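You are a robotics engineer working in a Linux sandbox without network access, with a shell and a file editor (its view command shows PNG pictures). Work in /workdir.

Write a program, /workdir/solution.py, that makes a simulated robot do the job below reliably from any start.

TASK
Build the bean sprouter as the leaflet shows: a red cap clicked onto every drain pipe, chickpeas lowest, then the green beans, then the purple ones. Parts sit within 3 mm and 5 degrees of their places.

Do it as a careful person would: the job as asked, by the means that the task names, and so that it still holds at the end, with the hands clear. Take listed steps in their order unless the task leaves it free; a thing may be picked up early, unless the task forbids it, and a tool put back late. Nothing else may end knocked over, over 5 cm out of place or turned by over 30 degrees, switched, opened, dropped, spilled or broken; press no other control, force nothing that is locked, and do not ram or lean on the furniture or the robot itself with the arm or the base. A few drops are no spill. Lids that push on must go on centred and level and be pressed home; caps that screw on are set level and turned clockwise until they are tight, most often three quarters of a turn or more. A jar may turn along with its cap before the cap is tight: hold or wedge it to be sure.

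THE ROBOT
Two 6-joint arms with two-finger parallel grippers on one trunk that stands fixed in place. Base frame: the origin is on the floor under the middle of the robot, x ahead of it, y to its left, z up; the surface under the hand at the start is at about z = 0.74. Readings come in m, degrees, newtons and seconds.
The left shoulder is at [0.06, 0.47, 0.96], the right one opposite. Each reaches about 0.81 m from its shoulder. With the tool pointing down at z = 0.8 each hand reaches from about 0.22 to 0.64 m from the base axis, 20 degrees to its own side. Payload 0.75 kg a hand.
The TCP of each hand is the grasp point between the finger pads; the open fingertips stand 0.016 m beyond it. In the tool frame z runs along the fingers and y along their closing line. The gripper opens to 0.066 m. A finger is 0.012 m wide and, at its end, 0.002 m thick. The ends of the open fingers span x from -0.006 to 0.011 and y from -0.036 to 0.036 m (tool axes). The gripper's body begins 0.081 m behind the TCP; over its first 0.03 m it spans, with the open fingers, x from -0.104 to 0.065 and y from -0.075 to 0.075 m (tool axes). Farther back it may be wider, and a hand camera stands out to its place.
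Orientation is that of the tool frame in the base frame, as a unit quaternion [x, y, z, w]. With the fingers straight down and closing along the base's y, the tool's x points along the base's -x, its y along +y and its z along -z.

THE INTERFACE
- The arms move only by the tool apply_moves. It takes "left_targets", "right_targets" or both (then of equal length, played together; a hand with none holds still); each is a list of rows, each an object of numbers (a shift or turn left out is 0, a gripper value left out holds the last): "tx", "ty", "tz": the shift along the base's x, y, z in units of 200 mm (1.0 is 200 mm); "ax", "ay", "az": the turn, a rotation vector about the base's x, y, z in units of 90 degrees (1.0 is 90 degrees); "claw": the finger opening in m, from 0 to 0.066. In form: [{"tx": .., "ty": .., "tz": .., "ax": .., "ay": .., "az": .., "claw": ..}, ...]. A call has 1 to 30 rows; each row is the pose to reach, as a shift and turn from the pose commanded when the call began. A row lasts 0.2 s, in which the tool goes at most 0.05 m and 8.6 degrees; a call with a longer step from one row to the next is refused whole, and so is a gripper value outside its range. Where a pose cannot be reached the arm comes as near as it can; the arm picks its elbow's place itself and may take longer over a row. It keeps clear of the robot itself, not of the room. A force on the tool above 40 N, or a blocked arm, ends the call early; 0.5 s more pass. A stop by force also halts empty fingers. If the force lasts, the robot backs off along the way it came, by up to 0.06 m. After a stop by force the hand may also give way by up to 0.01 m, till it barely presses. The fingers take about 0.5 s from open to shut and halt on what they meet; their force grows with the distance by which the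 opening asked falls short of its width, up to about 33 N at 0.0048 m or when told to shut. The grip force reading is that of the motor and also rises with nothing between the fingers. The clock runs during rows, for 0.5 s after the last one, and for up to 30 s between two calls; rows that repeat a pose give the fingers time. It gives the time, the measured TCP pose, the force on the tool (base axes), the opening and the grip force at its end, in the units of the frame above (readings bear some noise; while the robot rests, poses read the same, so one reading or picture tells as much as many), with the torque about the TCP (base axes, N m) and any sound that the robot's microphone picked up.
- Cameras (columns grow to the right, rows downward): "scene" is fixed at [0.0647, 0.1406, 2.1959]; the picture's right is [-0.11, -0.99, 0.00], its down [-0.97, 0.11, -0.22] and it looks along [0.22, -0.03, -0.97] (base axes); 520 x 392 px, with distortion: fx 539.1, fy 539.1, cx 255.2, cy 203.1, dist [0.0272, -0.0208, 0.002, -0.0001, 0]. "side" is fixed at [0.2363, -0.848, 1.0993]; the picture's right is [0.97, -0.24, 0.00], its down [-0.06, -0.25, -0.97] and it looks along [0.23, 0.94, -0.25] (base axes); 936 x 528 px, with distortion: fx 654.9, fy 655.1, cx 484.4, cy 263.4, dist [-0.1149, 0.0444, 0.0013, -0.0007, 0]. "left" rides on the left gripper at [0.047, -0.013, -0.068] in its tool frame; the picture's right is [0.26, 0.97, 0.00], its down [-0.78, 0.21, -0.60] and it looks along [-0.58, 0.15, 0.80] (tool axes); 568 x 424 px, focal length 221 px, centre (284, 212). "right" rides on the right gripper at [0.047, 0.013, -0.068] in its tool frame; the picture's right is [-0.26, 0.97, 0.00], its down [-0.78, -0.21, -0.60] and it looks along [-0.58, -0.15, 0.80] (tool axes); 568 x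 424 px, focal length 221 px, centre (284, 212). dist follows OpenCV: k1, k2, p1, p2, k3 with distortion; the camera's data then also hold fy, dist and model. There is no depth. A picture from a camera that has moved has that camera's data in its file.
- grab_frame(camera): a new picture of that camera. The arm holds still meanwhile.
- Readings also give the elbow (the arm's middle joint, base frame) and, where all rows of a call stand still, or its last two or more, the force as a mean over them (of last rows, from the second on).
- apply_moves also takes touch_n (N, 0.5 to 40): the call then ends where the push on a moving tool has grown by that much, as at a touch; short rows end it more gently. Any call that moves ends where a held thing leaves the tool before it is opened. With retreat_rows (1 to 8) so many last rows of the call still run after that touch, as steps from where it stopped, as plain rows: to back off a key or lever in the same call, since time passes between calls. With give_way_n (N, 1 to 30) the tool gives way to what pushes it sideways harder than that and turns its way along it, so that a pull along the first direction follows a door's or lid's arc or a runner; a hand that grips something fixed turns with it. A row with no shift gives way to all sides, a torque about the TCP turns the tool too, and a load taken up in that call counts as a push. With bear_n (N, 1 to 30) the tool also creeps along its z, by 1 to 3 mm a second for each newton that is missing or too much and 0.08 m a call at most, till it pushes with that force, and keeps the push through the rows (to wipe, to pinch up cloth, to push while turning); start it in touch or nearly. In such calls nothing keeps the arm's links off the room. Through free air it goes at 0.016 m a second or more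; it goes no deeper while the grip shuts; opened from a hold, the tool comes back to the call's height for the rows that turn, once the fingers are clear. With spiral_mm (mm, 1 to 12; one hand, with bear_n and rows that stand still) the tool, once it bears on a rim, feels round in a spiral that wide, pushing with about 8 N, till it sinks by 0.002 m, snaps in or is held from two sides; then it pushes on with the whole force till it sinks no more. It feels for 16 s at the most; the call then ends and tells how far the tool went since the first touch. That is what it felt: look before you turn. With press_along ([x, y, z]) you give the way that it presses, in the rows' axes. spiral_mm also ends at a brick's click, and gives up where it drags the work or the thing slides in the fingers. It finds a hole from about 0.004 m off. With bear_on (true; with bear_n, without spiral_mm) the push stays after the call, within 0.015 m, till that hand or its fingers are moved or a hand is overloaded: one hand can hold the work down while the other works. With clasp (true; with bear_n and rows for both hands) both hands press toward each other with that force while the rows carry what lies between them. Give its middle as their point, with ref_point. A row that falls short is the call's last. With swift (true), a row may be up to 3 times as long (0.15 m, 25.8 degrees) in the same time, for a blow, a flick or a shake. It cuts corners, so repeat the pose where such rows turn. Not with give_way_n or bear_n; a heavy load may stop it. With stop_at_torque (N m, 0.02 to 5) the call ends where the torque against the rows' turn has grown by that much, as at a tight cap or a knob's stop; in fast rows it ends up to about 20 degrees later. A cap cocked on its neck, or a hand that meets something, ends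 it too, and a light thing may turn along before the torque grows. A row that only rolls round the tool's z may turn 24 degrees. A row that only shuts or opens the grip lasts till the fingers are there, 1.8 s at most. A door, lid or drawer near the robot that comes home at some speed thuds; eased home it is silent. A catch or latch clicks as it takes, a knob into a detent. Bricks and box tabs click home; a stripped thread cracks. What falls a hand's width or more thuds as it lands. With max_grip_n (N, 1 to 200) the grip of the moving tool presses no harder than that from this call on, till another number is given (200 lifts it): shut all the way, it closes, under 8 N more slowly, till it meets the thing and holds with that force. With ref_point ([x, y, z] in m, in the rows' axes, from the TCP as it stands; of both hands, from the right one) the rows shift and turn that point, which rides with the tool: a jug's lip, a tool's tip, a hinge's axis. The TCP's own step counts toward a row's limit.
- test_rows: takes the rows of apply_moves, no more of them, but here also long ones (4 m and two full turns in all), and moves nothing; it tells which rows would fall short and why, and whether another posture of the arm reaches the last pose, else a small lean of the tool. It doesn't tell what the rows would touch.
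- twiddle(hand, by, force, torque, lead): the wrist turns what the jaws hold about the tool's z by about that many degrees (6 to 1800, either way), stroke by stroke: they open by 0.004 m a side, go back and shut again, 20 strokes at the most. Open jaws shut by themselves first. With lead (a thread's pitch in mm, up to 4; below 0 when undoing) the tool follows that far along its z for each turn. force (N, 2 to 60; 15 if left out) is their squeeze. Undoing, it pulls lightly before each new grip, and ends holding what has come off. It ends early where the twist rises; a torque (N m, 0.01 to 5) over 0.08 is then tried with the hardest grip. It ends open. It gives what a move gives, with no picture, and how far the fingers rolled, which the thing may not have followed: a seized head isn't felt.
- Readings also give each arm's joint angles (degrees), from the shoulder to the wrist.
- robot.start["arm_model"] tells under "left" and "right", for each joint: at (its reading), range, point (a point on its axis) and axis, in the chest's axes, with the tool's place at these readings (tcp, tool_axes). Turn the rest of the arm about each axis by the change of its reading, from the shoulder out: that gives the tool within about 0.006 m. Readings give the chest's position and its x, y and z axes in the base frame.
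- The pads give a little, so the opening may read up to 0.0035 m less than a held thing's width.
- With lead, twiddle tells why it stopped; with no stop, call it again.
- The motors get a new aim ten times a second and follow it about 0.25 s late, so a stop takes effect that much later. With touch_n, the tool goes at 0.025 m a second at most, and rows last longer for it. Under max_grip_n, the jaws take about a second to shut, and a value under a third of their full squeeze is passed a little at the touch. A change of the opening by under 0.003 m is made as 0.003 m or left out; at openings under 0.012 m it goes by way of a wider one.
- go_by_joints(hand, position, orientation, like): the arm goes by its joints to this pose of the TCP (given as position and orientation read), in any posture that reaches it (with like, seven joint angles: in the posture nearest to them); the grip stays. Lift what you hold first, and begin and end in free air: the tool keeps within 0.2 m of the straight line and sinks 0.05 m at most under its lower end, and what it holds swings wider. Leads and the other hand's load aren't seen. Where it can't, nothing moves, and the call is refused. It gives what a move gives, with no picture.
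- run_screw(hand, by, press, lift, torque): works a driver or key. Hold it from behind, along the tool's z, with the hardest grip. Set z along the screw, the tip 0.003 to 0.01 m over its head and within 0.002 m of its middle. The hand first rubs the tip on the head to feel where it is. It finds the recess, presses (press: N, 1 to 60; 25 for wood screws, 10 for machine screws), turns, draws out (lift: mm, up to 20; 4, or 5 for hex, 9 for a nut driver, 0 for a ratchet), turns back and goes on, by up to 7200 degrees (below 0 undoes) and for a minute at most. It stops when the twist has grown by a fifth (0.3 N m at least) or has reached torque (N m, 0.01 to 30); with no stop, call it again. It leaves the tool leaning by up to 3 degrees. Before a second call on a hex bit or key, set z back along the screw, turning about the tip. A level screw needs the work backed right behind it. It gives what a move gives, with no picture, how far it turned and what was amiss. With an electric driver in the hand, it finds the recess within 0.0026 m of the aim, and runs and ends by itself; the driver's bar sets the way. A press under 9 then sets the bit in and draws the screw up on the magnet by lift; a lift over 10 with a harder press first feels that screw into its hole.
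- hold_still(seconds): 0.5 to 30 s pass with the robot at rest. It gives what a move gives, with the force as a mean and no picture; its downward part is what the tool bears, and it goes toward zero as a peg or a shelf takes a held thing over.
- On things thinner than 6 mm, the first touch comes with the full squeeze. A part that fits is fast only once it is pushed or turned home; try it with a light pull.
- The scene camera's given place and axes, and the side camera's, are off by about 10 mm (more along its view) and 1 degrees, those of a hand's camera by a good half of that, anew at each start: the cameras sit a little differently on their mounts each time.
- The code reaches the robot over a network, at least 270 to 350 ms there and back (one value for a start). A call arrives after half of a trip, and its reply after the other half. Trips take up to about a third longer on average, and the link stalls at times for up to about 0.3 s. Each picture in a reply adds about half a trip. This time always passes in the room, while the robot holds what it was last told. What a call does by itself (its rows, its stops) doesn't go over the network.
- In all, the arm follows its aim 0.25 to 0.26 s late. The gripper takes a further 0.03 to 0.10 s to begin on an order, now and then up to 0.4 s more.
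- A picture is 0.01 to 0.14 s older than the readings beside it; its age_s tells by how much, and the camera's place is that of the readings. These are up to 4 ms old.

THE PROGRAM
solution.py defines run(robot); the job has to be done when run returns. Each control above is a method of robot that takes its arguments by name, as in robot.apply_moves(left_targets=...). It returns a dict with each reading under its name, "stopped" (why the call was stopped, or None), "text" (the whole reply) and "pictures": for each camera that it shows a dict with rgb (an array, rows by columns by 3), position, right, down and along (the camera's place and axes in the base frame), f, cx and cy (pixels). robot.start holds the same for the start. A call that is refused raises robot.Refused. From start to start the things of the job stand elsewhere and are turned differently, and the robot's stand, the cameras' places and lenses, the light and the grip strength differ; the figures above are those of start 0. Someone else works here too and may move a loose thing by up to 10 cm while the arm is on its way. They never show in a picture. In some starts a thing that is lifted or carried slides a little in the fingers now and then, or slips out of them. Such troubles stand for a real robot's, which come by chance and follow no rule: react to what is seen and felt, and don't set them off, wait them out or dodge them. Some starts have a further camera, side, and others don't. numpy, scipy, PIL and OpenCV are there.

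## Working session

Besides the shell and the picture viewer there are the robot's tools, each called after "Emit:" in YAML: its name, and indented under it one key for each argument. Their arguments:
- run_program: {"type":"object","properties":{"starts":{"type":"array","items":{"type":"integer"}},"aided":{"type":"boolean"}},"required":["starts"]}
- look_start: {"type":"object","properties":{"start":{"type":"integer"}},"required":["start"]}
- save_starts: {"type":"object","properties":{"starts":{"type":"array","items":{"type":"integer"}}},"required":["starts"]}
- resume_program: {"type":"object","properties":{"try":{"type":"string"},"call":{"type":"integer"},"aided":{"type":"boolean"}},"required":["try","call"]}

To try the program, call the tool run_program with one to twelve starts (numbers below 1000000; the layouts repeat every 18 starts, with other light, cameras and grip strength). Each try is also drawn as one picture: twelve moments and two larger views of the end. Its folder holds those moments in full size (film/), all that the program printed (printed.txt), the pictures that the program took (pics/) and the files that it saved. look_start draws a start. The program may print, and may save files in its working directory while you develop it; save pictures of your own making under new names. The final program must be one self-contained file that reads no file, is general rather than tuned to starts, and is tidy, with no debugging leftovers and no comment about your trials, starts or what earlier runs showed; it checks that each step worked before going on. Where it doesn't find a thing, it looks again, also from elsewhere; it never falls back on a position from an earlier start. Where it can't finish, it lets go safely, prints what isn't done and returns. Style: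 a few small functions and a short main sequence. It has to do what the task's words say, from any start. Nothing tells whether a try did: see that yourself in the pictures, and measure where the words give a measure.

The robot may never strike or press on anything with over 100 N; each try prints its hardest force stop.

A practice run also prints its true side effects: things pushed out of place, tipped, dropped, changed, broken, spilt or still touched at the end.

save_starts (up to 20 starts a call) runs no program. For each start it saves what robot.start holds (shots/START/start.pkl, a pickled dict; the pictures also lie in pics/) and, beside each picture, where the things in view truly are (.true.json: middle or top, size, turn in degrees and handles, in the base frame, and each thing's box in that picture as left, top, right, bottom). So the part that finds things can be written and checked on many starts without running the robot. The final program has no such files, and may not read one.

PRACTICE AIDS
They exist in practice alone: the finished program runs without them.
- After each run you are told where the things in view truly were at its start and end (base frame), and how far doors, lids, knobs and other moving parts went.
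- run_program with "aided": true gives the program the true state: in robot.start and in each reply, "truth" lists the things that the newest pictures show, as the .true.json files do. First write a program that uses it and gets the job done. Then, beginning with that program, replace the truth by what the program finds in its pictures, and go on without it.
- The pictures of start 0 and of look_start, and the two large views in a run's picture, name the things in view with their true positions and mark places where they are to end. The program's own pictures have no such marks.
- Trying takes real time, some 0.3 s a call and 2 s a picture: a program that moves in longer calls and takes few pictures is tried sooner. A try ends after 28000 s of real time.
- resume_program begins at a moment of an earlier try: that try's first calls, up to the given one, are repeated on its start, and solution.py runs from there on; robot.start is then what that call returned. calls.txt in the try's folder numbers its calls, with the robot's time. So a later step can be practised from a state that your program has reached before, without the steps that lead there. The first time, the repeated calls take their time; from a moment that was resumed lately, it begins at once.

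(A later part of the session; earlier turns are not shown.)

```bash
cd /workdir && cat src/h_hand.py src/i_task.py
```

```text
# ---------------------------------------------------------------- picking and placing

@dataclass
class Grip:
    """Where a part is pinched (r, z), how far from the fingertips, and how thick it is there, in mm."""
    r: float
    z: float
    pad: float
    width: float
    play: float


WALL, HUB = Grip(54.5, 32, 12, 3, 24), Grip(0, 23, 6, 30, 14)
GRIPS = {"base": WALL, "tier": WALL, "tank": WALL, "chickpeas": HUB, "green beans": HUB, "purple beans": HUB,
         "lid": Grip(0, 29, 8, 26, 16), "cap": Grip(0, 16, 7, 18, 12)}
SNUG = 0.55
TILTS = 0, 10, -10, 20, -20, 28, -28, 35, -35, 42, -42, 47


def hold(tilt, pad):
    """The tool's pose for pinching a point some way from the fingertips."""
    return downward(tilt) @ shift((pad * MM - TIP) * Z)


def grasps(part):
    """Sets of tool poses that hold the part in one way each, with that way's cost."""
    grip, lying = GRIPS[part.kind], 30 * DEG < part.lean < 150 * DEG
    if part.kind == "cap" and part.lean > 30 * DEG:
        middle, pad = (13, 4.5) if lying else (10, 6)
        frames = part.frame @ shift(middle * MM * Z) @ spin(Y, -part.lean) @ ring(4 if lying else 24)
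        sets = frames[:, None] if lying else [frames]
    else:
        frames, pad = part.frame @ ring(36) @ shift(np.array([0, grip.r, grip.z]) * MM), grip.pad
        sets = [frames @ side for side in ring(2 if grip.r else 1)]
    yield from ((frames @ hold(tilt, pad), (tilt / 35) ** 2) for tilt in TILTS for frames in sets)
    for off in flat_grid((-4, -4), (5, 5), 4).reshape(-1, 3) if part.kind == "cap" and lying else ():
        yield from ((frames @ shift(off * MM) @ hold(tilt, pad), 1.5) for frames in sets for tilt in (0, 20, -20))


def opening(held, share=1.0):
    """How far the fingers open for a part, given in the tool's frame; a cap may be pinched by its ends."""
    grip = GRIPS[held.kind]
    return (grip.width + share * grip.play + 6 * abs(held.axis[1])) * MM


def plan_landing(arm, bench, held, berths, costs, skip=None, limit=WORST):
    """The least cost and the tool's pose for setting a held part into one of the berths."""
    points, room = hand_points(opening(held, SNUG))
    return choose(arm, bench, berths @ inv(held.frame), costs, (points, room / 2), skip, limit=limit)


def plan_grasp(bench, part, berths, costs, limit=WORST):
    """The cost, arm and tool's pose for taking a part so that it can go into one of the berths."""
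    best = WORST, None, None
    for arm in sorted(bench.arms, key=lambda arm: arm.reach(part.foot)):
        for poses, cost in grasps(part) if arm.reach(part.foot) < 0.85 else ():
            held = part.moved(inv(poses[0]))
            cost, pose = choose(arm, bench, poses, cost, hand_points(opening(held)), part, limit=limit)
            if cost < limit:
                cost += plan_landing(arm, bench, held, berths, costs, part, limit - cost)[0]
            if cost < limit:
                limit, best = cost, (cost, arm, pose)
    return best


def gripping(arm):
    return arm.held is not None and 0.2 * GRIPS[arm.held.kind].width < arm.width / MM < GRIPS[arm.held.kind].width + 9


def measure_held(arm, view, doubt):
    """Finds how the part sits in the fingers; gives it as it stands in the room."""
    guess = arm.held.moved(arm.pose)
    for spread in (doubt, 3 * doubt) if gripping(arm) else ():
        if guess.kind == "cap":
            fit = fit_cap(view, cap_edge(view, guess.middle), guess, np.r_[[spread] * 3, [spread / 0.02] * 2])[0]
        else:
            fit = fit_round(view, guess, (spread, spread, spread / 0.06))
        if fit.quality > FAIR:
            arm.held = fit.moved(inv(arm.pose))
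            return fit
    raise Failed(f"the {guess.kind} is not in the hand")


def pick(arm, bench, part, pose):
    """Checks from above that the part is still there, takes it with the tool at the pose and lifts it."""
    arm.claw, planned = OPEN, replace(part)
    travel(arm, bench, shift(LIFT * Z) @ pose)
    if not refit(arm, bench, part, 3 * MM) or angle(part.axis, planned.axis) > 20 * DEG:
        raise Failed(f"the {part.kind} has moved")
    arm.claw, pose = opening(planned.moved(inv(pose))), planned.onto(part) @ pose
    arm.slide(shift(0.02 * Z) @ pose)
    arm.settle(shift(0.02 * Z) @ pose, 2.5 * MM)
    arm.slide(pose, 6 * MM)
    if origin(arm.pose)[2] > origin(pose)[2] + 5 * MM:
        raise Failed(f"the fingers do not get down to the {part.kind}")
    arm.settle(pose, 1.5 * MM)
    arm.grip(0.0)
    arm.held = part.moved(inv(arm.pose))
    bench.loose.remove(part)
    arm.slide(shift(LIFT * Z) @ arm.pose)
    measure_held(arm, arm.look(), 3 * MM)


def hover(arm, bench, berths, costs, height):
    """Brings the held part to a height over one of the berths; gives that berth and the tool's pose for it."""
    pose = plan_landing(arm, bench, arm.held, berths, costs)[1]
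    if pose is None:
        raise Failed(f"no room to set the {arm.held.kind} down")
    travel(arm, bench, shift(LIFT * Z) @ pose)
    arm.slide(shift(height * Z) @ pose)
    return arm.held.moved(pose), pose


def aligned(arm, pose, berth):
    """The tool's pose near the given one that puts the part, as it is now held, into the berth."""
    return arm.held.moved(pose).onto(berth) @ pose


def release(arm, bench, share=1.0):
    """Opens the fingers and draws them up; gives the part where it should now be."""
    part, wide, arm.held = arm.held.moved(arm.pose), opening(arm.held, share), None
    bench.loose.append(part)
    arm.grip(wide)
    arm.slide(shift(LIFT * Z) @ arm.pose)
    return part


# ---------------------------------------------------------------- the job

STEPS = ["base", "tier", "cap", "chickpeas", "tier", "cap", "green beans",
         "tier", "cap", "purple beans", "tank", "cap", "lid"]
ON_RIM = {"base": 39, "tier": 37, "tank": 38}
INSIDE = "cap", "chickpeas", "green beans", "purple beans"


def flat_spots(bench, part, room):
    """Places where the part stands flat on the table or a board, with some room around it."""
    spots, radius = flat_grid((0.26, -0.5), (0.6, 0.5), 0.005).reshape(-1, 3), part.shape.radius * MM
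    spots[:, 2] = bench.level(spots)
    near_edge = origin(np.mean(bench.boards, 0))[0] - BOARD_HALF[0]
    free = (abs(bench.over_boards(spots)) > radius + 0.015) & (spots[:, 0] > near_edge + radius - 0.025)
    free &= (norm(spots[:, None] - bench.pegs).min(1) > radius + 0.025) & (bench.likely(spots) > 0.95)
    for other in bench.loose + bench.stack:
        if other is not part:
            free &= norm((spots - other.middle)[:, :2]) > radius + other.shape.radius * MM + room
    return spots[free]


def seat_for(bench, part):
    """Where the part is to end: the base where both arms reach it best, the others on the stack."""
    if part.kind != "base":
        rise = 4 if part.kind in INSIDE else ON_RIM[bench.bowl.kind]
        return Part(part.kind, bench.bowl.foot + rise * MM * Z, Z)
    spots = np.r_[flat_spots(bench, part, 0.012), [part.foot]]
    spots = spots[spots[:, 2] < TABLE + 6 * MM]
    return Part("base", spots[np.max([arm.reach(spots) for arm in bench.arms], 0).argmin()], Z)


def seated(part, seat):
    across, along = norm((part.middle - seat.middle)[:2]), abs(part.middle - seat.middle)[2]
    if part.kind == "base":
        return across < 0.02 and part.lean < 3 * DEG
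    if part.kind == "cap":
        return across < 5 * MM and part.lean < 10 * DEG
    return across < 6 * MM and along < 3.5 * MM and part.lean < 2.2 * DEG


def resting(kind, leans):
    """Poses in which a part that leans by these angles hangs just over a spot."""
    shape, leans = SHAPES[kind], np.array(leans) * DEG
    heights = shape.height / 2 * abs(np.cos(leans)) + shape.radius * abs(np.sin(leans)) + 0.5
    return shift(np.outer(heights * MM, Z)) @ spin(Y, leans) @ shift(-shape.height / 2 * MM * Z)


def halfway_spots(bench, part, giver):
    """A few free spots that suit the giving arm, as poses, with the costs of going on from there."""
    spots, seat = flat_spots(bench, part, 0.02), seat_for(bench, part)
    room = np.min([other.distance(spots) for other in bench.loose + bench.stack if other is not part], 0)
    costs, chosen = (giver.reach(spots) / 0.62) ** 8 + np.exp(1 - room / 0.04), []
    for taker in bench.arms * 4:
        further = np.array([costs + (taker.reach(spots) / 0.52) ** 8]
                           + [np.where(norm(spots - spots[other]) < 0.04, np.inf, 0) for other in chosen])
        if taker.reach(seat.foot) < 0.68 and np.isfinite(further.sum(0)).any():
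            chosen.append(further.sum(0).argmin())
    if not chosen:
        raise Failed(f"no free spot for the {part.kind}")
    onward = [plan_grasp(bench, Part(part.kind, spot, Z), seat.frame @ ring(36), 0)[0] for spot in spots[chosen]]
    costs = onward + costs[chosen] / 4
    return product(shift(spots[chosen]), ring(24)), np.repeat(costs - costs.min(), 24)


def halfway_berths(bench, part, giver):
    """Sets of berths on the way to the stack, with costs: first standing, then (a cap) lying handily."""
    spots, costs = halfway_spots(bench, part, giver)
    leans = np.array([0, 8, 16] if part.kind == "cap" else [0])
    yield product(spots, resting(part.kind, leans), ring(2)), np.add.outer(costs, (leans / 14) ** 2).repeat(2)
    if part.kind == "cap":
        holds = product(spots, shift(0.022 * Z), [downward(40), spin(Z, np.pi) @ downward(-40)])
        ease = strain(giver, holds) + bench.crowding(holds, hand_points(0.03), part)
        costs, leans = costs + 2 * ease.reshape(-1, 2).min(1), np.array([90, 105, 120])
        berths = product(spots, spin(Z, np.pi), resting("cap", leans), ring(2))
        yield berths, np.add.outer(costs, ((leans - 90) / 25) ** 2).repeat(2)


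def set_aside(arm, bench, berths, costs):
    berth, pose = hover(arm, bench, berths, costs, 20 * MM)
    with suppress(Failed):
        measure_held(arm, arm.look(), 1.5 * MM)
    pose = aligned(arm, pose, berth)
    arm.slide(shift(8 * MM * Z) @ pose)
    arm.slide(pose, 4 * MM, learn=False)
    return release(arm, bench)


def relay(bench, part):
    """Moves the part to a free spot: a cap onto its mouth, or else so that it can be stood up next."""
    giver = min(bench.arms, key=lambda arm: arm.reach(part.foot))
    for berths, costs in halfway_berths(bench, part, giver):
        _, arm, pose = plan_grasp(bench, part, berths, costs)
        if arm:
            pick(arm, bench, part, pose)
            return arm, set_aside(arm, bench, berths, costs)
    raise Failed(f"no way to take the {part.kind}")


def move_stack(bench, bowl):
    """Puts the stack under its uppermost bowl as that has been seen."""
    move = (bowl.top - bench.bowl.top) * [1, 1, 0]
    for part in bench.stack:
        part.foot = part.foot + move


def sight_stack(bench, arm=None):
    bowl = replace(bench.bowl)
    found = locate(bench, bowl, 3 * MM, arm) or locate(bench, bowl, 0.11, arm)
    if not found or abs(bowl.foot - bench.bowl.foot)[2] > 8 * MM:
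        raise Failed("the stack is not to be found")
    move_stack(bench, bowl)


def line_up(arm, bench, pose, seat):
    """Sees the held part and the bowl below it in one picture; gives the tool's pose for the seat."""
    view = arm.look()
    held = measure_held(arm, view, 1.5 * MM)
    if bench.stack:
        bowl = fit_round(view, bench.bowl, (2 * MM, 1.5 * MM, 1 * DEG), held)
        rim = bench.bowl.outline(36)[0][:1]
        in_view = np.mean(view.sees(view.project(rim)) & ~held.hides(rim, view.eye))
        if in_view > 0.3 and bowl.quality < FAIR / 2:
            raise Failed("the stack is not where it was")
        if held.kind in INSIDE and bowl.quality > FAIR:
            move_stack(bench, bowl)
        seat = seat_for(bench, held)
    return aligned(arm, pose, seat)


def push_on(arm, bench, pose, seat):
    """Lowers the held cap until it slips over the pipe, then pushes until it clicks."""
    for _ in range(4):
        pose = line_up(arm, bench, pose, seat)
        arm.slide(shift(19 * MM * Z) @ pose)
        arm.slide(shift(4 * MM * Z) @ pose, 3 * MM, learn=False)
        if origin(arm.pose)[2] < origin(pose)[2] + 9 * MM:
            return any(arm.snapped or arm.press(pose, force) for force in (12, 18, 22))
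        arm.slide(shift(32 * MM * Z) @ pose)
    raise Failed("the cap does not go over the pipe")


def mount(arm, bench, seat):
    """Lowers the held part into its seat and lets go."""
    inside = seat.kind in INSIDE
    _, pose = hover(arm, bench, seat.frame @ ring(36), 0, (32 if inside else 42) * MM)
    if seat.kind == "cap":
        push_on(arm, bench, pose, seat)
    else:
        pose = line_up(arm, bench, pose, seat)
        arm.settle(shift((22 if inside else 10) * MM * Z) @ pose, 1.2 * MM)
        arm.slide(pose, 3 * MM, learn=False)
    return release(arm, bench, SNUG)


def press_home(arm, bench, cap):
    """Presses on the cap's top with the shut fingers until it clicks."""
    tilts = np.array([0, 10, -10, 20, -20, 30, -30])
    tips = downward(tilts) @ shift(np.outer(np.sign(tilts) * -4 * MM, X) - TIP * Z)
    poses = product(shift(cap.top + 2 * MM * Z), ring(24), tips)
    pose = choose(arm, bench, poses, np.tile((tilts / 20) ** 2, 24), hand_points(0), cap)[1]
    arm.claw = 0.0
    travel(arm, bench, None if pose is None else shift(0.04 * Z) @ pose)
    arm.settle(shift(6 * MM * Z) @ pose, 1 * MM)
    arm.slide(pose, 3 * MM, learn=False)
    any(arm.snapped or arm.press(shift(-2 * MM * Z) @ pose, force) for force in (25, 35, 45, 55))
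    arm.slide(shift(LIFT * Z) @ arm.pose)


def clicked(bench):
    return any(arm.snapped for arm in bench.arms)


def install(bench, part):
    """Moves the part, by way of free spots where it must, until it is seen seated or is heard to click."""
    arm, seat, limit = None, seat_for(bench, part), 2 if part.kind == "cap" else WORST
    for _ in range(8):
        if seated(part, seat) and part.kind == "cap" and not clicked(bench):
            press_home(arm or min(bench.arms, key=lambda arm: arm.reach(part.foot)), bench, part)
        if clicked(bench) if part.kind == "cap" else seated(part, seat):
            return part
        _, arm, pose = plan_grasp(bench, part, seat.frame @ ring(36), 0, limit * (part.lean < 30 * DEG))
        if arm:
            if bench.stack and norm((part.foot - seat.foot)[:2]) > 0.06:
                sight_stack(bench, arm)
            pick(arm, bench, part, pose)
            part = mount(arm, bench, seat_for(bench, part) if bench.stack else seat)
            seat = seat_for(bench, part) if bench.stack else seat
            there = part.kind == "cap" or locate(bench, part, 4 * MM, arm) or locate(bench, part, 0.04, arm)
        else:
            limit += 2 * (part.lean < 30 * DEG)
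            arm, part = relay(bench, part)
            there = locate(bench, part, 0.04)
        if not there:
            raise Failed(f"the {part.kind} is not where it was set down")
    raise Failed(f"the {part.kind} does not sit in its place")


def overviews(bench):
    """Pictures of the table: two from the scene camera, then some from high over each side."""
    yield from (scene_view(bench) for _ in range(2))
    for arm in bench.arms:
        for x in (0.3, 0.42):
            travel(arm, bench, shift([x, 0.27 * arm.sign, 1.03]) @ downward(0))
            yield arm.look()


def find_on_stack(bench, kind):
    """A part of the kind that a failed try has left on the stack, or None."""
    seat = seat_for(bench, Part(kind, Z, Z))
    part = replace(seat)
    bench.loose = [other for other in bench.loose if norm((other.foot - seat.foot)[:2]) > 0.06]
    if clicked(bench) or locate(bench, part, 0.045) and part.foot[2] > seat.foot[2] - 8 * MM:
        bench.loose.append(part)
        return part
    sight_stack(bench)
    return None


def find(bench, kind, attempt):
    """A loose part of the kind, seen from close by; each attempt prefers another one."""
    middle = origin(np.mean(bench.boards, 0))
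    for number, view in enumerate(overviews(bench)):
        spotted = spot_parts(view, bench, STEPS[len(bench.stack):] if view.joints is None else [kind])
        known = [] if view.joints is None else bench.loose
        bench.loose = spotted + [old for old in known if all(norm(old.foot - new.foot) > 0.03 for new in spotted)]
        parts = sorted((part for part in spotted if part.kind == kind),
                       key=lambda part: norm(part.foot - middle) - part.quality)
        for part in np.roll(parts, -attempt)[:number + 1]:
            if locate(bench, part, 0.03):
                return part
            bench.loose.remove(part)
    raise Failed(f"no {kind} is to be found")


def let_go(arm, bench):
    """After trouble: draws the hand up, sets down what it still holds and opens it."""
    if not gripping(arm):
        arm.held = None
        arm.grip(min(arm.width + 0.012, OPEN))
    with suppress(Failed):
        arm.slide(shift(0.04 * Z) @ arm.pose)
    for berths, costs in halfway_berths(bench, arm.held.moved(arm.pose), arm) if arm.held else ():
        with suppress(Failed):
            return set_aside(arm, bench, berths, costs)
    arm.held = None


def add(bench, kind):
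    """Adds a part of the kind to the stack, starting over when something goes wrong."""
    for attempt in range(6):
        try:
            part = attempt and bench.stack and find_on_stack(bench, kind) or find(bench, kind, attempt)
            part = install(bench, part)
            bench.loose.remove(part)
            bench.stack.append(seat_for(bench, part) if bench.stack else Part(kind, np.r_[part.top[:2], TABLE], Z))
            for arm in bench.arms:
                arm.snapped = False
            return
        except (Failed, bench.robot.Refused) as trouble:
            print(f"{kind}: {trouble}")
            for arm in bench.arms:
                if not arm.parked:
                    let_go(arm, bench)
    raise Failed(f"the {kind} could not be put in")


def get_ready(bench):
    for arm in bench.arms:
        arm.park()
    scene = scene_view(bench)
    bench.boards = list(find_boards(scene))
    bench.loose = spot_parts(scene, bench, STEPS)
    calibrate(bench, scene)
    scene.pose = scene.pose @ displacement(bench.scene_flaws)
    bench.boards = list(find_boards(scene))
    bench.loose = spot_parts(scene, bench, STEPS)


def run(robot):
    bench = Bench(robot)
    try:
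        get_ready(bench)
        for kind in STEPS:
            add(bench, kind)
    except (Failed, robot.Refused) as trouble:
        print(f"Stopped, as {trouble}. Not done: {', '.join(STEPS[len(bench.stack):])}.")
    for arm in bench.arms:
        with suppress(Failed, robot.Refused):
            put_away(arm, bench)
```

```bash
cd /workdir && cat src/e_arm.py src/f_plan.py src/g_look.py
```

```text
# ---------------------------------------------------------------- the arms

UPPER, KINK, FOREARM, HAND = 0.30594, 11.31 * DEG, 0.3, 0.2
TIP, OPEN = 0.016, 0.066
LOWEST = np.array([-150, -98, 26, -170, 12, -170]) * DEG
HIGHEST = np.array([150, 66, 170, 170, 123, 170]) * DEG
STIFFNESS = np.array([5.5, 5.5, 5.5, 2.4, 2.4, 2.4]) / DEG


def forearm(heading, shoulder, elbow):
    """The wrist's pose from the shoulder, with x along the forearm."""
    return (spin(Z, heading) @ spin(Y, shoulder + KINK - np.pi / 2) @ shift(UPPER * X)
            @ spin(Y, elbow - KINK) @ shift(FOREARM * X))


def forward(joints):
    """Tool poses from the shoulder for joint angles."""
    heading, shoulder, elbow, roll, pitch, twist = np.moveaxis(joints, -1, 0)
    return (forearm(heading, shoulder, elbow) @ spin(X, roll) @ spin(Y, pitch) @ spin(X, twist)
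            @ spin(Y, np.pi / 2) @ shift(HAND * Z))


def backward(pose):
    """Joint angles for tool poses from the shoulder; out of reach, the elbow passes its limit."""
    x, y, z = np.moveaxis(origin(pose) - HAND * pose[..., :3, 2], -1, 0)
    bend = np.arccos(np.clip((x * x + y * y + z * z - UPPER ** 2 - FOREARM ** 2) / (2 * UPPER * FOREARM), -1, 0.98))
    shoulder = np.arctan2(np.hypot(x, y), z) - np.arctan2(FOREARM * np.sin(bend), UPPER + FOREARM * np.cos(bend))
    arm = np.arctan2(y, x), shoulder - KINK, bend + KINK
    m = np.swapaxes(forearm(*arm), -1, -2)[..., :3, :3] @ (pose @ spin(Y, -np.pi / 2))[..., :3, :3]
    return np.stack(arm + (np.arctan2(m[..., 1, 0], -m[..., 2, 0]), np.arccos(np.clip(m[..., 0, 0], -1, 1)),
                           np.arctan2(m[..., 0, 1], m[..., 0, 2])), -1)


def slack(joints):
    """How far the joints stay from their limits."""
    return np.minimum(joints - LOWEST, HIGHEST - joints).min(-1)


def softness(joints):
    """How far the joints sag below their commands, and how far friction holds them back."""
    load = 1.03 * np.sin(joints[..., 1:2] + KINK) + 0.85 * np.sin(joints[..., 1:2] + joints[..., 2:3])
    load = load * np.eye(6)[1]
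    return (load + [0, 0, 0.35, 0, 0, 0]) * DEG, (0.48 * load + [0.11, 0.48, 0.36, 0.1, 0.2, 0.15]) * DEG


def between(start, end, count):
    """Poses on the straight way from one to another."""
    share = np.arange(1, count + 1)[:, None] / count
    poses = turn(share * rotvec(end @ inv(start))) @ start
    poses[:, :3, 3] = origin(start) + share * (origin(end) - origin(start))
    return poses


class Arm:
    """One arm. Its `flaws` are the errors of its joints' zeros, camera mount and footing."""

    def __init__(self, robot, side):
        self.robot, self.side = robot, side
        self.sign = 1 if side == "left" else -1
        self.shoulder = np.round(robot.start["chest position"], 3) + robot.start["arm_model"][side]["point"][1]
        self.home = backward(shift([-0.04, -0.27 * self.sign, 0.09]) @ spin(Z, -95 * DEG * self.sign) @ spin(Y, np.pi))
        self.flaws, self.lag, self.doubt = np.zeros(15), np.zeros(6), 0.03
        self.claw, self.held, self.parked, self.snapped = OPEN, None, False, False
        self.read(robot.start)
        self.aim = self.joints.copy()
        picture = robot.start["pictures"][side]
        self.mount = inv(shift(self.shoulder) @ forward(self.joints)) @ camera_pose(picture)
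        self.views = [View(picture, self.camera(self.joints))] * 2

    def read(self, reply):
        turned = turn(Rotation.from_quat(reply[self.side + "_orientation"]).as_rotvec())
        self.joints = backward(shift(reply[self.side + "_position"] - self.shoulder) @ turned)
        self.width = reply[self.side + "_gripper_width"]
        self.reply = reply

    def tool(self, joints, flaws=None):
        flaws = self.flaws if flaws is None else flaws
        return shift(self.shoulder + flaws[12:]) @ forward(joints + flaws[:6])

    def lens(self, flaws):
        return shift(flaws[6:9]) @ self.mount @ turn(flaws[9:12])

    def camera(self, joints, flaws=None):
        return self.tool(joints, flaws) @ self.lens(self.flaws if flaws is None else flaws)

    def solve(self, pose):
        return backward(shift(-self.shoulder - self.flaws[12:]) @ pose) - self.flaws[:6]

    @property
    def pose(self):
        return self.tool(self.joints)

    def reach(self, points):
        """How far the points are from the shoulder, seen from above."""
        return norm((points - self.shoulder)[..., :2])

    def look(self):
        picture = self.robot.grab_frame(camera=self.side)["pictures"][self.side]
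        view = View(picture, self.camera(self.joints), self.joints)
        if self.held or self.claw == OPEN:
            self.views[bool(self.held)] = view
        return view

    def play(self, aims, **options):
        """Commands the joint angles one after the other; tells whether nothing stopped the arm."""
        rows = []
        for start, end in zip(np.r_[[self.aim], aims], aims):
            poses = forward(np.linspace(start, end, 11))
            steps = inv(poses[:-1]) @ poses[1:]
            count = int(10 * max(norm(origin(steps)).max() / (0.025 if self.held else 0.045), norm(rotvec(steps)).max() / (8 * DEG))) + 1
            rows.extend(np.linspace(start, end, count + 1)[1:])
        self.parked = False
        for batch in np.array_split(rows, len(rows) // 22 + 1):
            start, poses = forward(self.aim), forward(batch)
            moves = np.c_[(origin(poses) - origin(start)) / 0.2, rotvec(poses @ inv(start)) / (90 * DEG)]
            targets = [dict(zip(("tx", "ty", "tz", "ax", "ay", "az"), move), claw=float(self.claw))
                       for move in moves.tolist()]
            self.read(self.robot.apply_moves(**{self.side + "_targets": targets}, **options))
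            self.snapped |= "snap" in str(self.reply.get("heard"))
            self.aim = self.joints.copy() if self.reply["stopped"] else batch[-1]
            if self.reply["stopped"]:
                return False
        return True

    def follow(self, path, learn=True):
        """Goes along a path of joint angles, leading each joint by what its friction holds back."""
        sag, friction = softness(path)
        way = np.clip(np.diff(np.r_[[self.joints], path], axis=0) / (0.05 * DEG), -1, 1)
        aims = path - sag - self.lag
        led = aims + way * friction
        if not self.play(np.r_[led, [led[-1], led[-1], aims[-1]]]):
            raise Failed(f"the {self.side} arm was stopped: {self.reply['stopped']}")
        if learn:
            self.lag = self.lag + 0.5 * (self.joints - path[-1]) * (abs(way[-1]) == 1)

    def slide(self, goal, step=0.012, learn=True):
        """Goes straight to a pose."""
        way = inv(self.pose) @ goal
        count = int(max(norm(origin(way)) / step, norm(rotvec(way)) / (5 * DEG))) + 1
        path = self.solve(between(self.pose, goal, count))
        if slack(path).min() < min(slack(self.joints), 0) - 3 * DEG:
            raise Failed("the way is out of reach")
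        self.follow(path, learn)

    def settle(self, goal, within):
        """Corrects the tool's pose until it rests near the goal; its height matters less."""
        for _ in range(5):
            miss = norm((origin(self.pose) - origin(goal)) * [1, 1, 0.6]), norm(rotvec(inv(goal) @ self.pose)) * 0.06
            if max(miss) < within:
                return
            self.slide(goal)

    def press(self, goal, force):
        """Pushes straight down at a pose with about this force and lets up; tells whether it clicked."""
        joints = self.solve(goal)
        levers = (forward(joints + 1e-6 * np.eye(6)) - forward(joints))[:, 2, 3] / 1e-6
        sag, friction = softness(joints)
        lead = -levers * force / STIFFNESS - np.clip(levers / 0.05, -1, 1) * friction
        self.play(joints - sag - self.lag + np.outer([0.3, 0.5, 0.7, 0.85, 1, 1, 1, 0.5, 0], lead))
        return self.snapped

    def grip(self, opening):
        self.claw = opening
        self.play(np.array([self.aim] * 4))

    def park(self):
        """Swings the empty hand back over the robot, out of the scene camera's view."""
        pose = forward(self.home)
        like = np.insert(self.home * [-self.sign, 1, 1, -self.sign, 1, -self.sign], 2, 0) / DEG
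        self.read(self.robot.go_by_joints(
            hand=self.side, position=(self.shoulder + origin(pose)).tolist(),
            orientation=Rotation.from_matrix(pose[:3, :3]).as_quat().tolist(), like=like.tolist()))
        self.aim, self.lag, self.parked = self.home, np.zeros(6), True


# ---------------------------------------------------------------- planning

LEAFLET, TRUNK = 0.67, (0.175, 0.84)
CLUTTER = BOARD + 0.044
LIFT = 0.06
WORST = 7.0
PEGS = np.array([[-0.145, 0.08, 0], [-0.145, -0.08, 0]])


def block(counts, near, far):
    """Points that fill a block between two rectangles (z, x0, x1, y0, y1), in mm."""
    u, v, w = (share.ravel() for share in np.meshgrid(*(np.linspace(0, 1, n) for n in counts)))
    z, x0, x1, y0, y1 = (np.array(near) + w[:, None] * np.subtract(far, near)).T
    return np.c_[x0 + u * (x1 - x0), y0 + v * (y1 - y0), z] * MM


FINGER = np.r_[block((3, 2, 10), (16, -6, 6, 0, 2), (-42, -27, 27, 0, 26)),
               block((3, 2, 2), (-57, -27, 27, 0, 30), (-72, -27, 27, 0, 30))]
BODY = np.r_[block((4, 8, 2), (-72, -22, 22, -75, 75), (-98, -33, 33, -75, 75)),
             block((2, 4, 2), (-70, 45, 65, -30, 30), (-95, 45, 65, -30, 30)),
             block((5, 3, 2), (-95, -105, -35, -22, 22), (-138, -112, -35, -22, 22)),
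             block((3, 3, 4), (-125, -40, 40, -40, 40), (-235, -40, 40, -40, 40))]


def hand_points(opening, held=None):
    """The hand and what it holds as points in the tool frame, each with the room it needs."""
    finger = FINGER + opening / 2 * Y
    points = np.r_[finger, finger * [1, -1, 1], BODY]
    room = np.interp(-points[:, 2], [-TIP, 0.07], [1 * MM, 8 * MM])
    if held:
        rim = held.outline(16)[0].reshape(-1, 3)
        return np.r_[points, rim], np.r_[room, np.full(len(rim), 5 * MM)]
    return points, room


def outside(board, points):
    """How far the points lie outside a board's outline, seen from above."""
    return (abs(carry(inv(board), points)[..., :2]) - BOARD_HALF).max(-1)


class Bench:
    """The arms, and what is known to stand on the table: boards, loose parts and the stack."""

    def __init__(self, robot):
        self.robot, self.arms = robot, [Arm(robot, "left"), Arm(robot, "right")]
        self.scene_flaws = np.zeros(6)
        self.boards, self.loose, self.stack = [], [], []

    @property
    def pegs(self):
        return np.concatenate([carry(board, PEGS) for board in self.boards]) * [1, 1, 0] + (BOARD + 4 * MM) * Z

    @property
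    def bowl(self):
        """The uppermost bowl of the stack."""
        return [part for part in self.stack if part.kind in BOWLS][-1]

    def over_boards(self, points):
        return np.min([outside(board, points) for board in self.boards], 0)

    def level(self, points):
        return np.where(self.over_boards(points) < 0, BOARD, TABLE)

    def levels(self, point):
        """The levels on which a small thing at the point may rest."""
        if self.stack and norm((point - self.bowl.foot)[:2]) < 52 * MM:
            return self.bowl.foot[2] + np.array([4, 11]) * MM
        return [TABLE, BOARD] if abs(self.over_boards(point)) < 15 * MM else [self.level(point)]

    def likely(self, points):
        """How likely the job's things are at the points: on or between the boards, or not far off."""
        middle = shift(origin(np.mean(self.boards, 0)))
        away = np.minimum(self.over_boards(points), outside(middle, points)).clip(0)
        return np.exp(-(away / 0.15) ** 2 - ((points[..., 0] - middle[0, 3]).clip(0) / 0.23) ** 12)

    def behind_stack(self, view, points, room=0.03):
        """Whether the stack covers the points in a picture, or comes within some room of them."""
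        covered = [norm((points - view.on_level(view.project(part.top), BOARD))[..., :2]) for part in self.stack]
        return np.min(covered + [norm(points) + 1], 0) < SHAPES["base"].radius * MM + room

    def gaps(self, points, skip=None, floor=TABLE):
        """The points' distances from the furniture (the first four rows) and from the parts near them."""
        x, z = points[..., 0], points[..., 2]
        gaps = [z - floor, np.maximum(self.over_boards(points), z - BOARD),
                LEAFLET + (z - TABLE) / 2 - x, np.maximum(x - TRUNK[0], z - TRUNK[1])]
        for part in self.loose + self.stack:
            near = (z < part.top[2] + 0.06) & (abs(x - part.foot[0]) < 0.11) & (abs(points[..., 1] - part.foot[1]) < 0.11)
            if part is not skip and near.any():
                gaps.append(np.full_like(z, 0.1))
                gaps[-1][near] = part.distance(points[near])
        return np.array(gaps)

    def crowding(self, poses, hand, skip=None, floor=TABLE):
        """A cost for the hand coming close to things at each pose, endless where it touches."""
        points = carry(poses, hand[0])
        gaps = (self.gaps(points, skip, floor) - hand[1]).min(-1)
        tips = points[:, hand[0][:, 2] > 0]
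        pegs = norm(tips[:, :, None] - self.pegs).min((1, 2)) - 5 * MM
        edges = np.where(tips[..., 2] < BOARD, self.over_boards(tips), 1).min(1) - 6 * MM
        near = np.exp(-np.r_[gaps[2:].clip(0), [pegs.clip(0), edges.clip(-6 * MM)]] / (6 * MM)).sum(0)
        return np.where(gaps.min(0) > 0, near, np.inf)


def strain(arm, poses, lift=LIFT):
    """A cost for the arm nearing its joints' limits at the poses or above them, endless beyond the limits."""
    room = np.minimum(slack(arm.solve(poses)), slack(arm.solve(shift(lift * Z) @ poses)))
    return np.where(room > 0, np.exp(-abs(room) / (8 * DEG)), np.inf)


def choose(arm, bench, poses, costs, hand, skip=None, floor=TABLE, limit=WORST):
    """The least cost and its pose among those that the arm reaches from above, touching nothing."""
    lowest = (poses[:, 2, :3] @ hand[0].T - hand[1]).min(1) + poses[:, 2, 3]
    costs = costs + strain(arm, poses, LIFT * (floor == TABLE)) + 0.05 * norm(arm.solve(poses) - arm.joints)
    costs[lowest < np.maximum(floor, bench.level(origin(poses)))] = np.inf
    order, best = np.argsort(costs), (np.inf, None)
    for batch in np.array_split(order, len(order) // 20 + 1)[:60]:
        if costs[batch[0]] >= limit:
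            break
        totals = costs[batch] + bench.crowding(poses[batch], hand, skip, floor)
        if totals.min() < limit:
            limit, _ = best = totals.min(), poses[batch[totals.argmin()]]
    return best


def swing_over(arm, bench, goal):
    """Swings the hand to the joint angles, as high over the things as the way needs."""
    points, room = hand_points(arm.claw, arm.held)
    ends = arm.tool(np.array([arm.joints, goal]))
    for rise in np.arange(0, 0.3, 0.02):
        high = shift(np.outer(ends[:, 2, 3].min() + rise - ends[:, 2, 3], Z).clip(0)) @ ends
        high = arm.solve(high).clip(LOWEST, HIGHEST)
        gaps = bench.gaps(carry(arm.tool(np.linspace(*high, 30)), points), floor=CLUTTER) - room
        if np.delete(gaps, 2, 0).min() > arm.doubt:
            break
    path = np.r_[np.linspace(arm.joints, high[0], 3)[1:], np.linspace(high[1], goal, 3)]
    path = path[abs(np.diff(np.r_[[arm.joints], path], axis=0)).max(1) > 1e-6]
    if len(path):
        arm.follow(path)


def put_away(arm, bench):
    if not arm.parked:
        arm.claw = OPEN
        swing_over(arm, bench, arm.home)
        arm.park()


def travel(arm, bench, goal):
    """Takes the hand to a pose while the other arm is out of the way."""
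    if goal is None:
        raise Failed(f"the {arm.side} arm has no way to get there")
    for other in bench.arms:
        if other is not arm:
            put_away(other, bench)
    swing_over(arm, bench, arm.solve(goal))


def downward(tilts):
    """Turns of the tool: fingers down, then tilted about their closing line."""
    return spin(Y, np.pi - np.array(tilts) * DEG)


LOOKS = product(ring(24), downward([-20, 0, 15, 30]))


def viewpoint(arm, bench, part, turns, costs, distance=0.16):
    """A pose with one of the given turns from which the hand's camera sees the part well."""
    view, lens = arm.views[bool(arm.held)], arm.lens(arm.flaws)
    across = flat_grid((-0.9, -0.7), (0.91, 0.3), 0.15).reshape(-1, 3)
    spots = carry(lens, np.concatenate([unit(across + Z) * distance * more for more in (1, 1.25, 1.6)]))
    far = np.repeat([0, 0.3, 0.8], len(across)) + 0.3 * np.tile(norm(across + 0.3 * Y), 3)
    poses = product(shift(part.middle), turns, shift(-spots))
    costs = np.add.outer(costs, far).ravel()
    fine = slack(arm.solve(poses)) > 0
    poses, costs = poses[fine], costs[fine]
    if not len(poses):
        return None
    rim = part.outline(12)[0][:2].reshape(-1, 3)
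    rim = part.middle + (rim - part.middle) * (1 + 10 / part.shape.radius)
    local = carry(inv(poses), rim)
    seen = view.sees(view.pixels(carry(inv(lens), local)))
    if arm.held:
        seen &= ~arm.held.hides(local, origin(lens))
    eyes = origin(poses @ lens)
    for other in bench.loose + bench.stack:
        if other is not part and norm(other.foot - part.foot) < 0.15:
            seen &= ~other.hides(part.top[None], eyes[:, None])
    slant = angle(eyes - part.middle, Z)
    costs = costs + 4 * (1 - seen.mean(1)) + (slant / (50 * DEG)) ** 4
    points, room = hand_points(arm.claw, arm.held)
    return choose(arm, bench, poses, costs, (points, room + arm.doubt), floor=CLUTTER)[1]


# ---------------------------------------------------------------- looking and calibrating

FLAWS = np.r_[[3 * DEG] * 6, [6 * MM] * 3, [0.6 * DEG] * 3, [10 * MM] * 3]
SCENE_FLAWS = np.r_[[12 * MM] * 3, [1 * DEG] * 3]
ATTITUDES = ((0, 0), (0, 25), (-80, 0), (80, 0), (40, 30), (-40, 30),
             (130, 15), (-130, 15), (0, -20), (0, 0), (60, 15), (-60, 15))


def displacement(flaws):
    return shift(flaws[:3]) @ turn(flaws[3:])


def scene_view(bench):
    for arm in bench.arms:
        put_away(arm, bench)
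    picture = bench.robot.grab_frame(camera="scene")["pictures"]["scene"]
    return View(picture, camera_pose(picture) @ displacement(bench.scene_flaws)).balanced()


def sighting_misfit(arm, flaws, places, sightings):
    """How far the marks' places and upright axes are from where the arm saw them, in their usual errors."""
    marks, joints, ends = (np.array(column) for column in zip(*sightings))
    cameras = arm.camera(joints, flaws)
    middles, axes = np.einsum("nij,nkj->kni", cameras[:, :3, :3], ends)
    off = np.c_[(middles + origin(cameras) - places[marks]) / (0.6 * MM), axes[:, :2] / (0.5 * DEG)]
    return off * 0.16 / norm(ends[:, :1])


def adjust(bench, scene, spotted, places, sightings):
    """Fits the flaws of both arms and of the scene camera to the sightings; gives the marks' places."""
    usual = np.r_[FLAWS, FLAWS, SCENE_FLAWS, [50 * MM, 50 * MM, 1.5 * MM] * len(places)]

    def unpack(values):
        left, right, camera, moves = np.split(values * usual, [15, 30, 36])
        return (left, right), camera, spotted + moves.reshape(-1, 3)

    def misfit(values):
        flaws, camera, places = unpack(values)
        offs = [scene.pixels(carry(inv(scene.pose @ displacement(camera)), places)) - scene.project(spotted)]
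        offs += [sighting_misfit(arm, own, places, sightings[arm])
                 for arm, own in zip(bench.arms, flaws) if sightings[arm]]
        offs = [off / (1 + (off ** 2).mean(1, keepdims=True) / 4) ** 0.3 for off in offs]
        return np.concatenate([off.ravel() for off in offs] + [values])

    start = np.concatenate([arm.flaws for arm in bench.arms] + [bench.scene_flaws, (places - spotted).ravel()])
    flaws, bench.scene_flaws, places = unpack(least_squares(misfit, start / usual, ftol=1e-4).x)
    bench.arms[0].flaws, bench.arms[1].flaws = flaws
    return places


def sight(arm, bench, mark, attitude, within):
    """Fits a mark from a pose near the given yaw and tilt; gives the fit in the camera's frame, or None."""
    ahead = mark.foot - arm.shoulder
    wanted = spin(Z, np.arctan2(ahead[1], ahead[0]) + attitude[0] * DEG) @ downward(attitude[1])
    goal = viewpoint(arm, bench, mark, LOOKS, 1.5 * norm(rotvec(LOOKS @ inv(wanted))), 0.17)
    if goal is None:
        return None
    travel(arm, bench, goal)
    view = arm.look()
    fit = find_round(view, mark, within, 6 * DEG)
    return fit.moved(inv(view.pose)) if fit.quality > GOOD else None


def calibrate(bench, scene):
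    """Looks at the opaque round parts from many sides to learn where the hands truly are."""
    marks = [part for part in bench.loose if part.shape.tints]
    places = spotted = np.array([mark.middle for mark in marks])
    sightings = {arm: [] for arm in bench.arms}
    for arm, seen in sightings.items():
        near = np.argsort([arm.reach(mark.foot) - 0.2 * (mark.kind == "base") for mark in marks])[:3]
        for index, attitude in zip(np.resize(near, 30), ATTITUDES * 2):
            mark = marks[index].moved(shift(places[index] - spotted[index]))
            fit = len(seen) < len(ATTITUDES) and sight(arm, bench, mark, attitude, 0.02 + 0.06 / (1 + len(seen)))
            if fit:
                seen.append((index, arm.joints, [fit.middle, fit.axis]))
                places = adjust(bench, scene, spotted, places, sightings)
        if len(seen) < 6:
            raise Failed(f"the {arm.side} camera does not make out the parts")
        arm.doubt = 0.012


def refit(arm, bench, part, within):
    """Fits the part in a new picture from where the hand is; tells whether it is there."""
    view = arm.look()
    if part.kind == "cap":
        fit = find_cap(view, part.middle, within + 10 * MM, bench.levels(part.middle))
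    elif within > 0.01:
        fit = find_round(view, part, within, 7 * DEG)
    else:
        fit = fit_round(view, part, (within, 3 * MM, 3 * DEG))
    if fit is None or fit.quality < GOOD:
        return False
    part.foot, part.axis, part.quality = fit.foot, fit.axis, fit.quality
    return True


def locate(bench, part, within, arm=None):
    """Looks at the part with a hand's camera, if need be from several sides; tells whether it is there."""
    arm = arm or min(bench.arms, key=lambda arm: arm.reach(part.foot))
    arm.claw, costs = OPEN, 0.3 * angle(LOOKS[:, :3, 2], -Z)
    for distance in (0.13, 0.16) if part.kind == "cap" else (0.16, 0.2):
        travel(arm, bench, viewpoint(arm, bench, part, LOOKS, costs, distance))
        if refit(arm, bench, part, within):
            return True
        costs = costs + (norm(rotvec(LOOKS @ inv(arm.pose))) < 60 * DEG)
    return False
```

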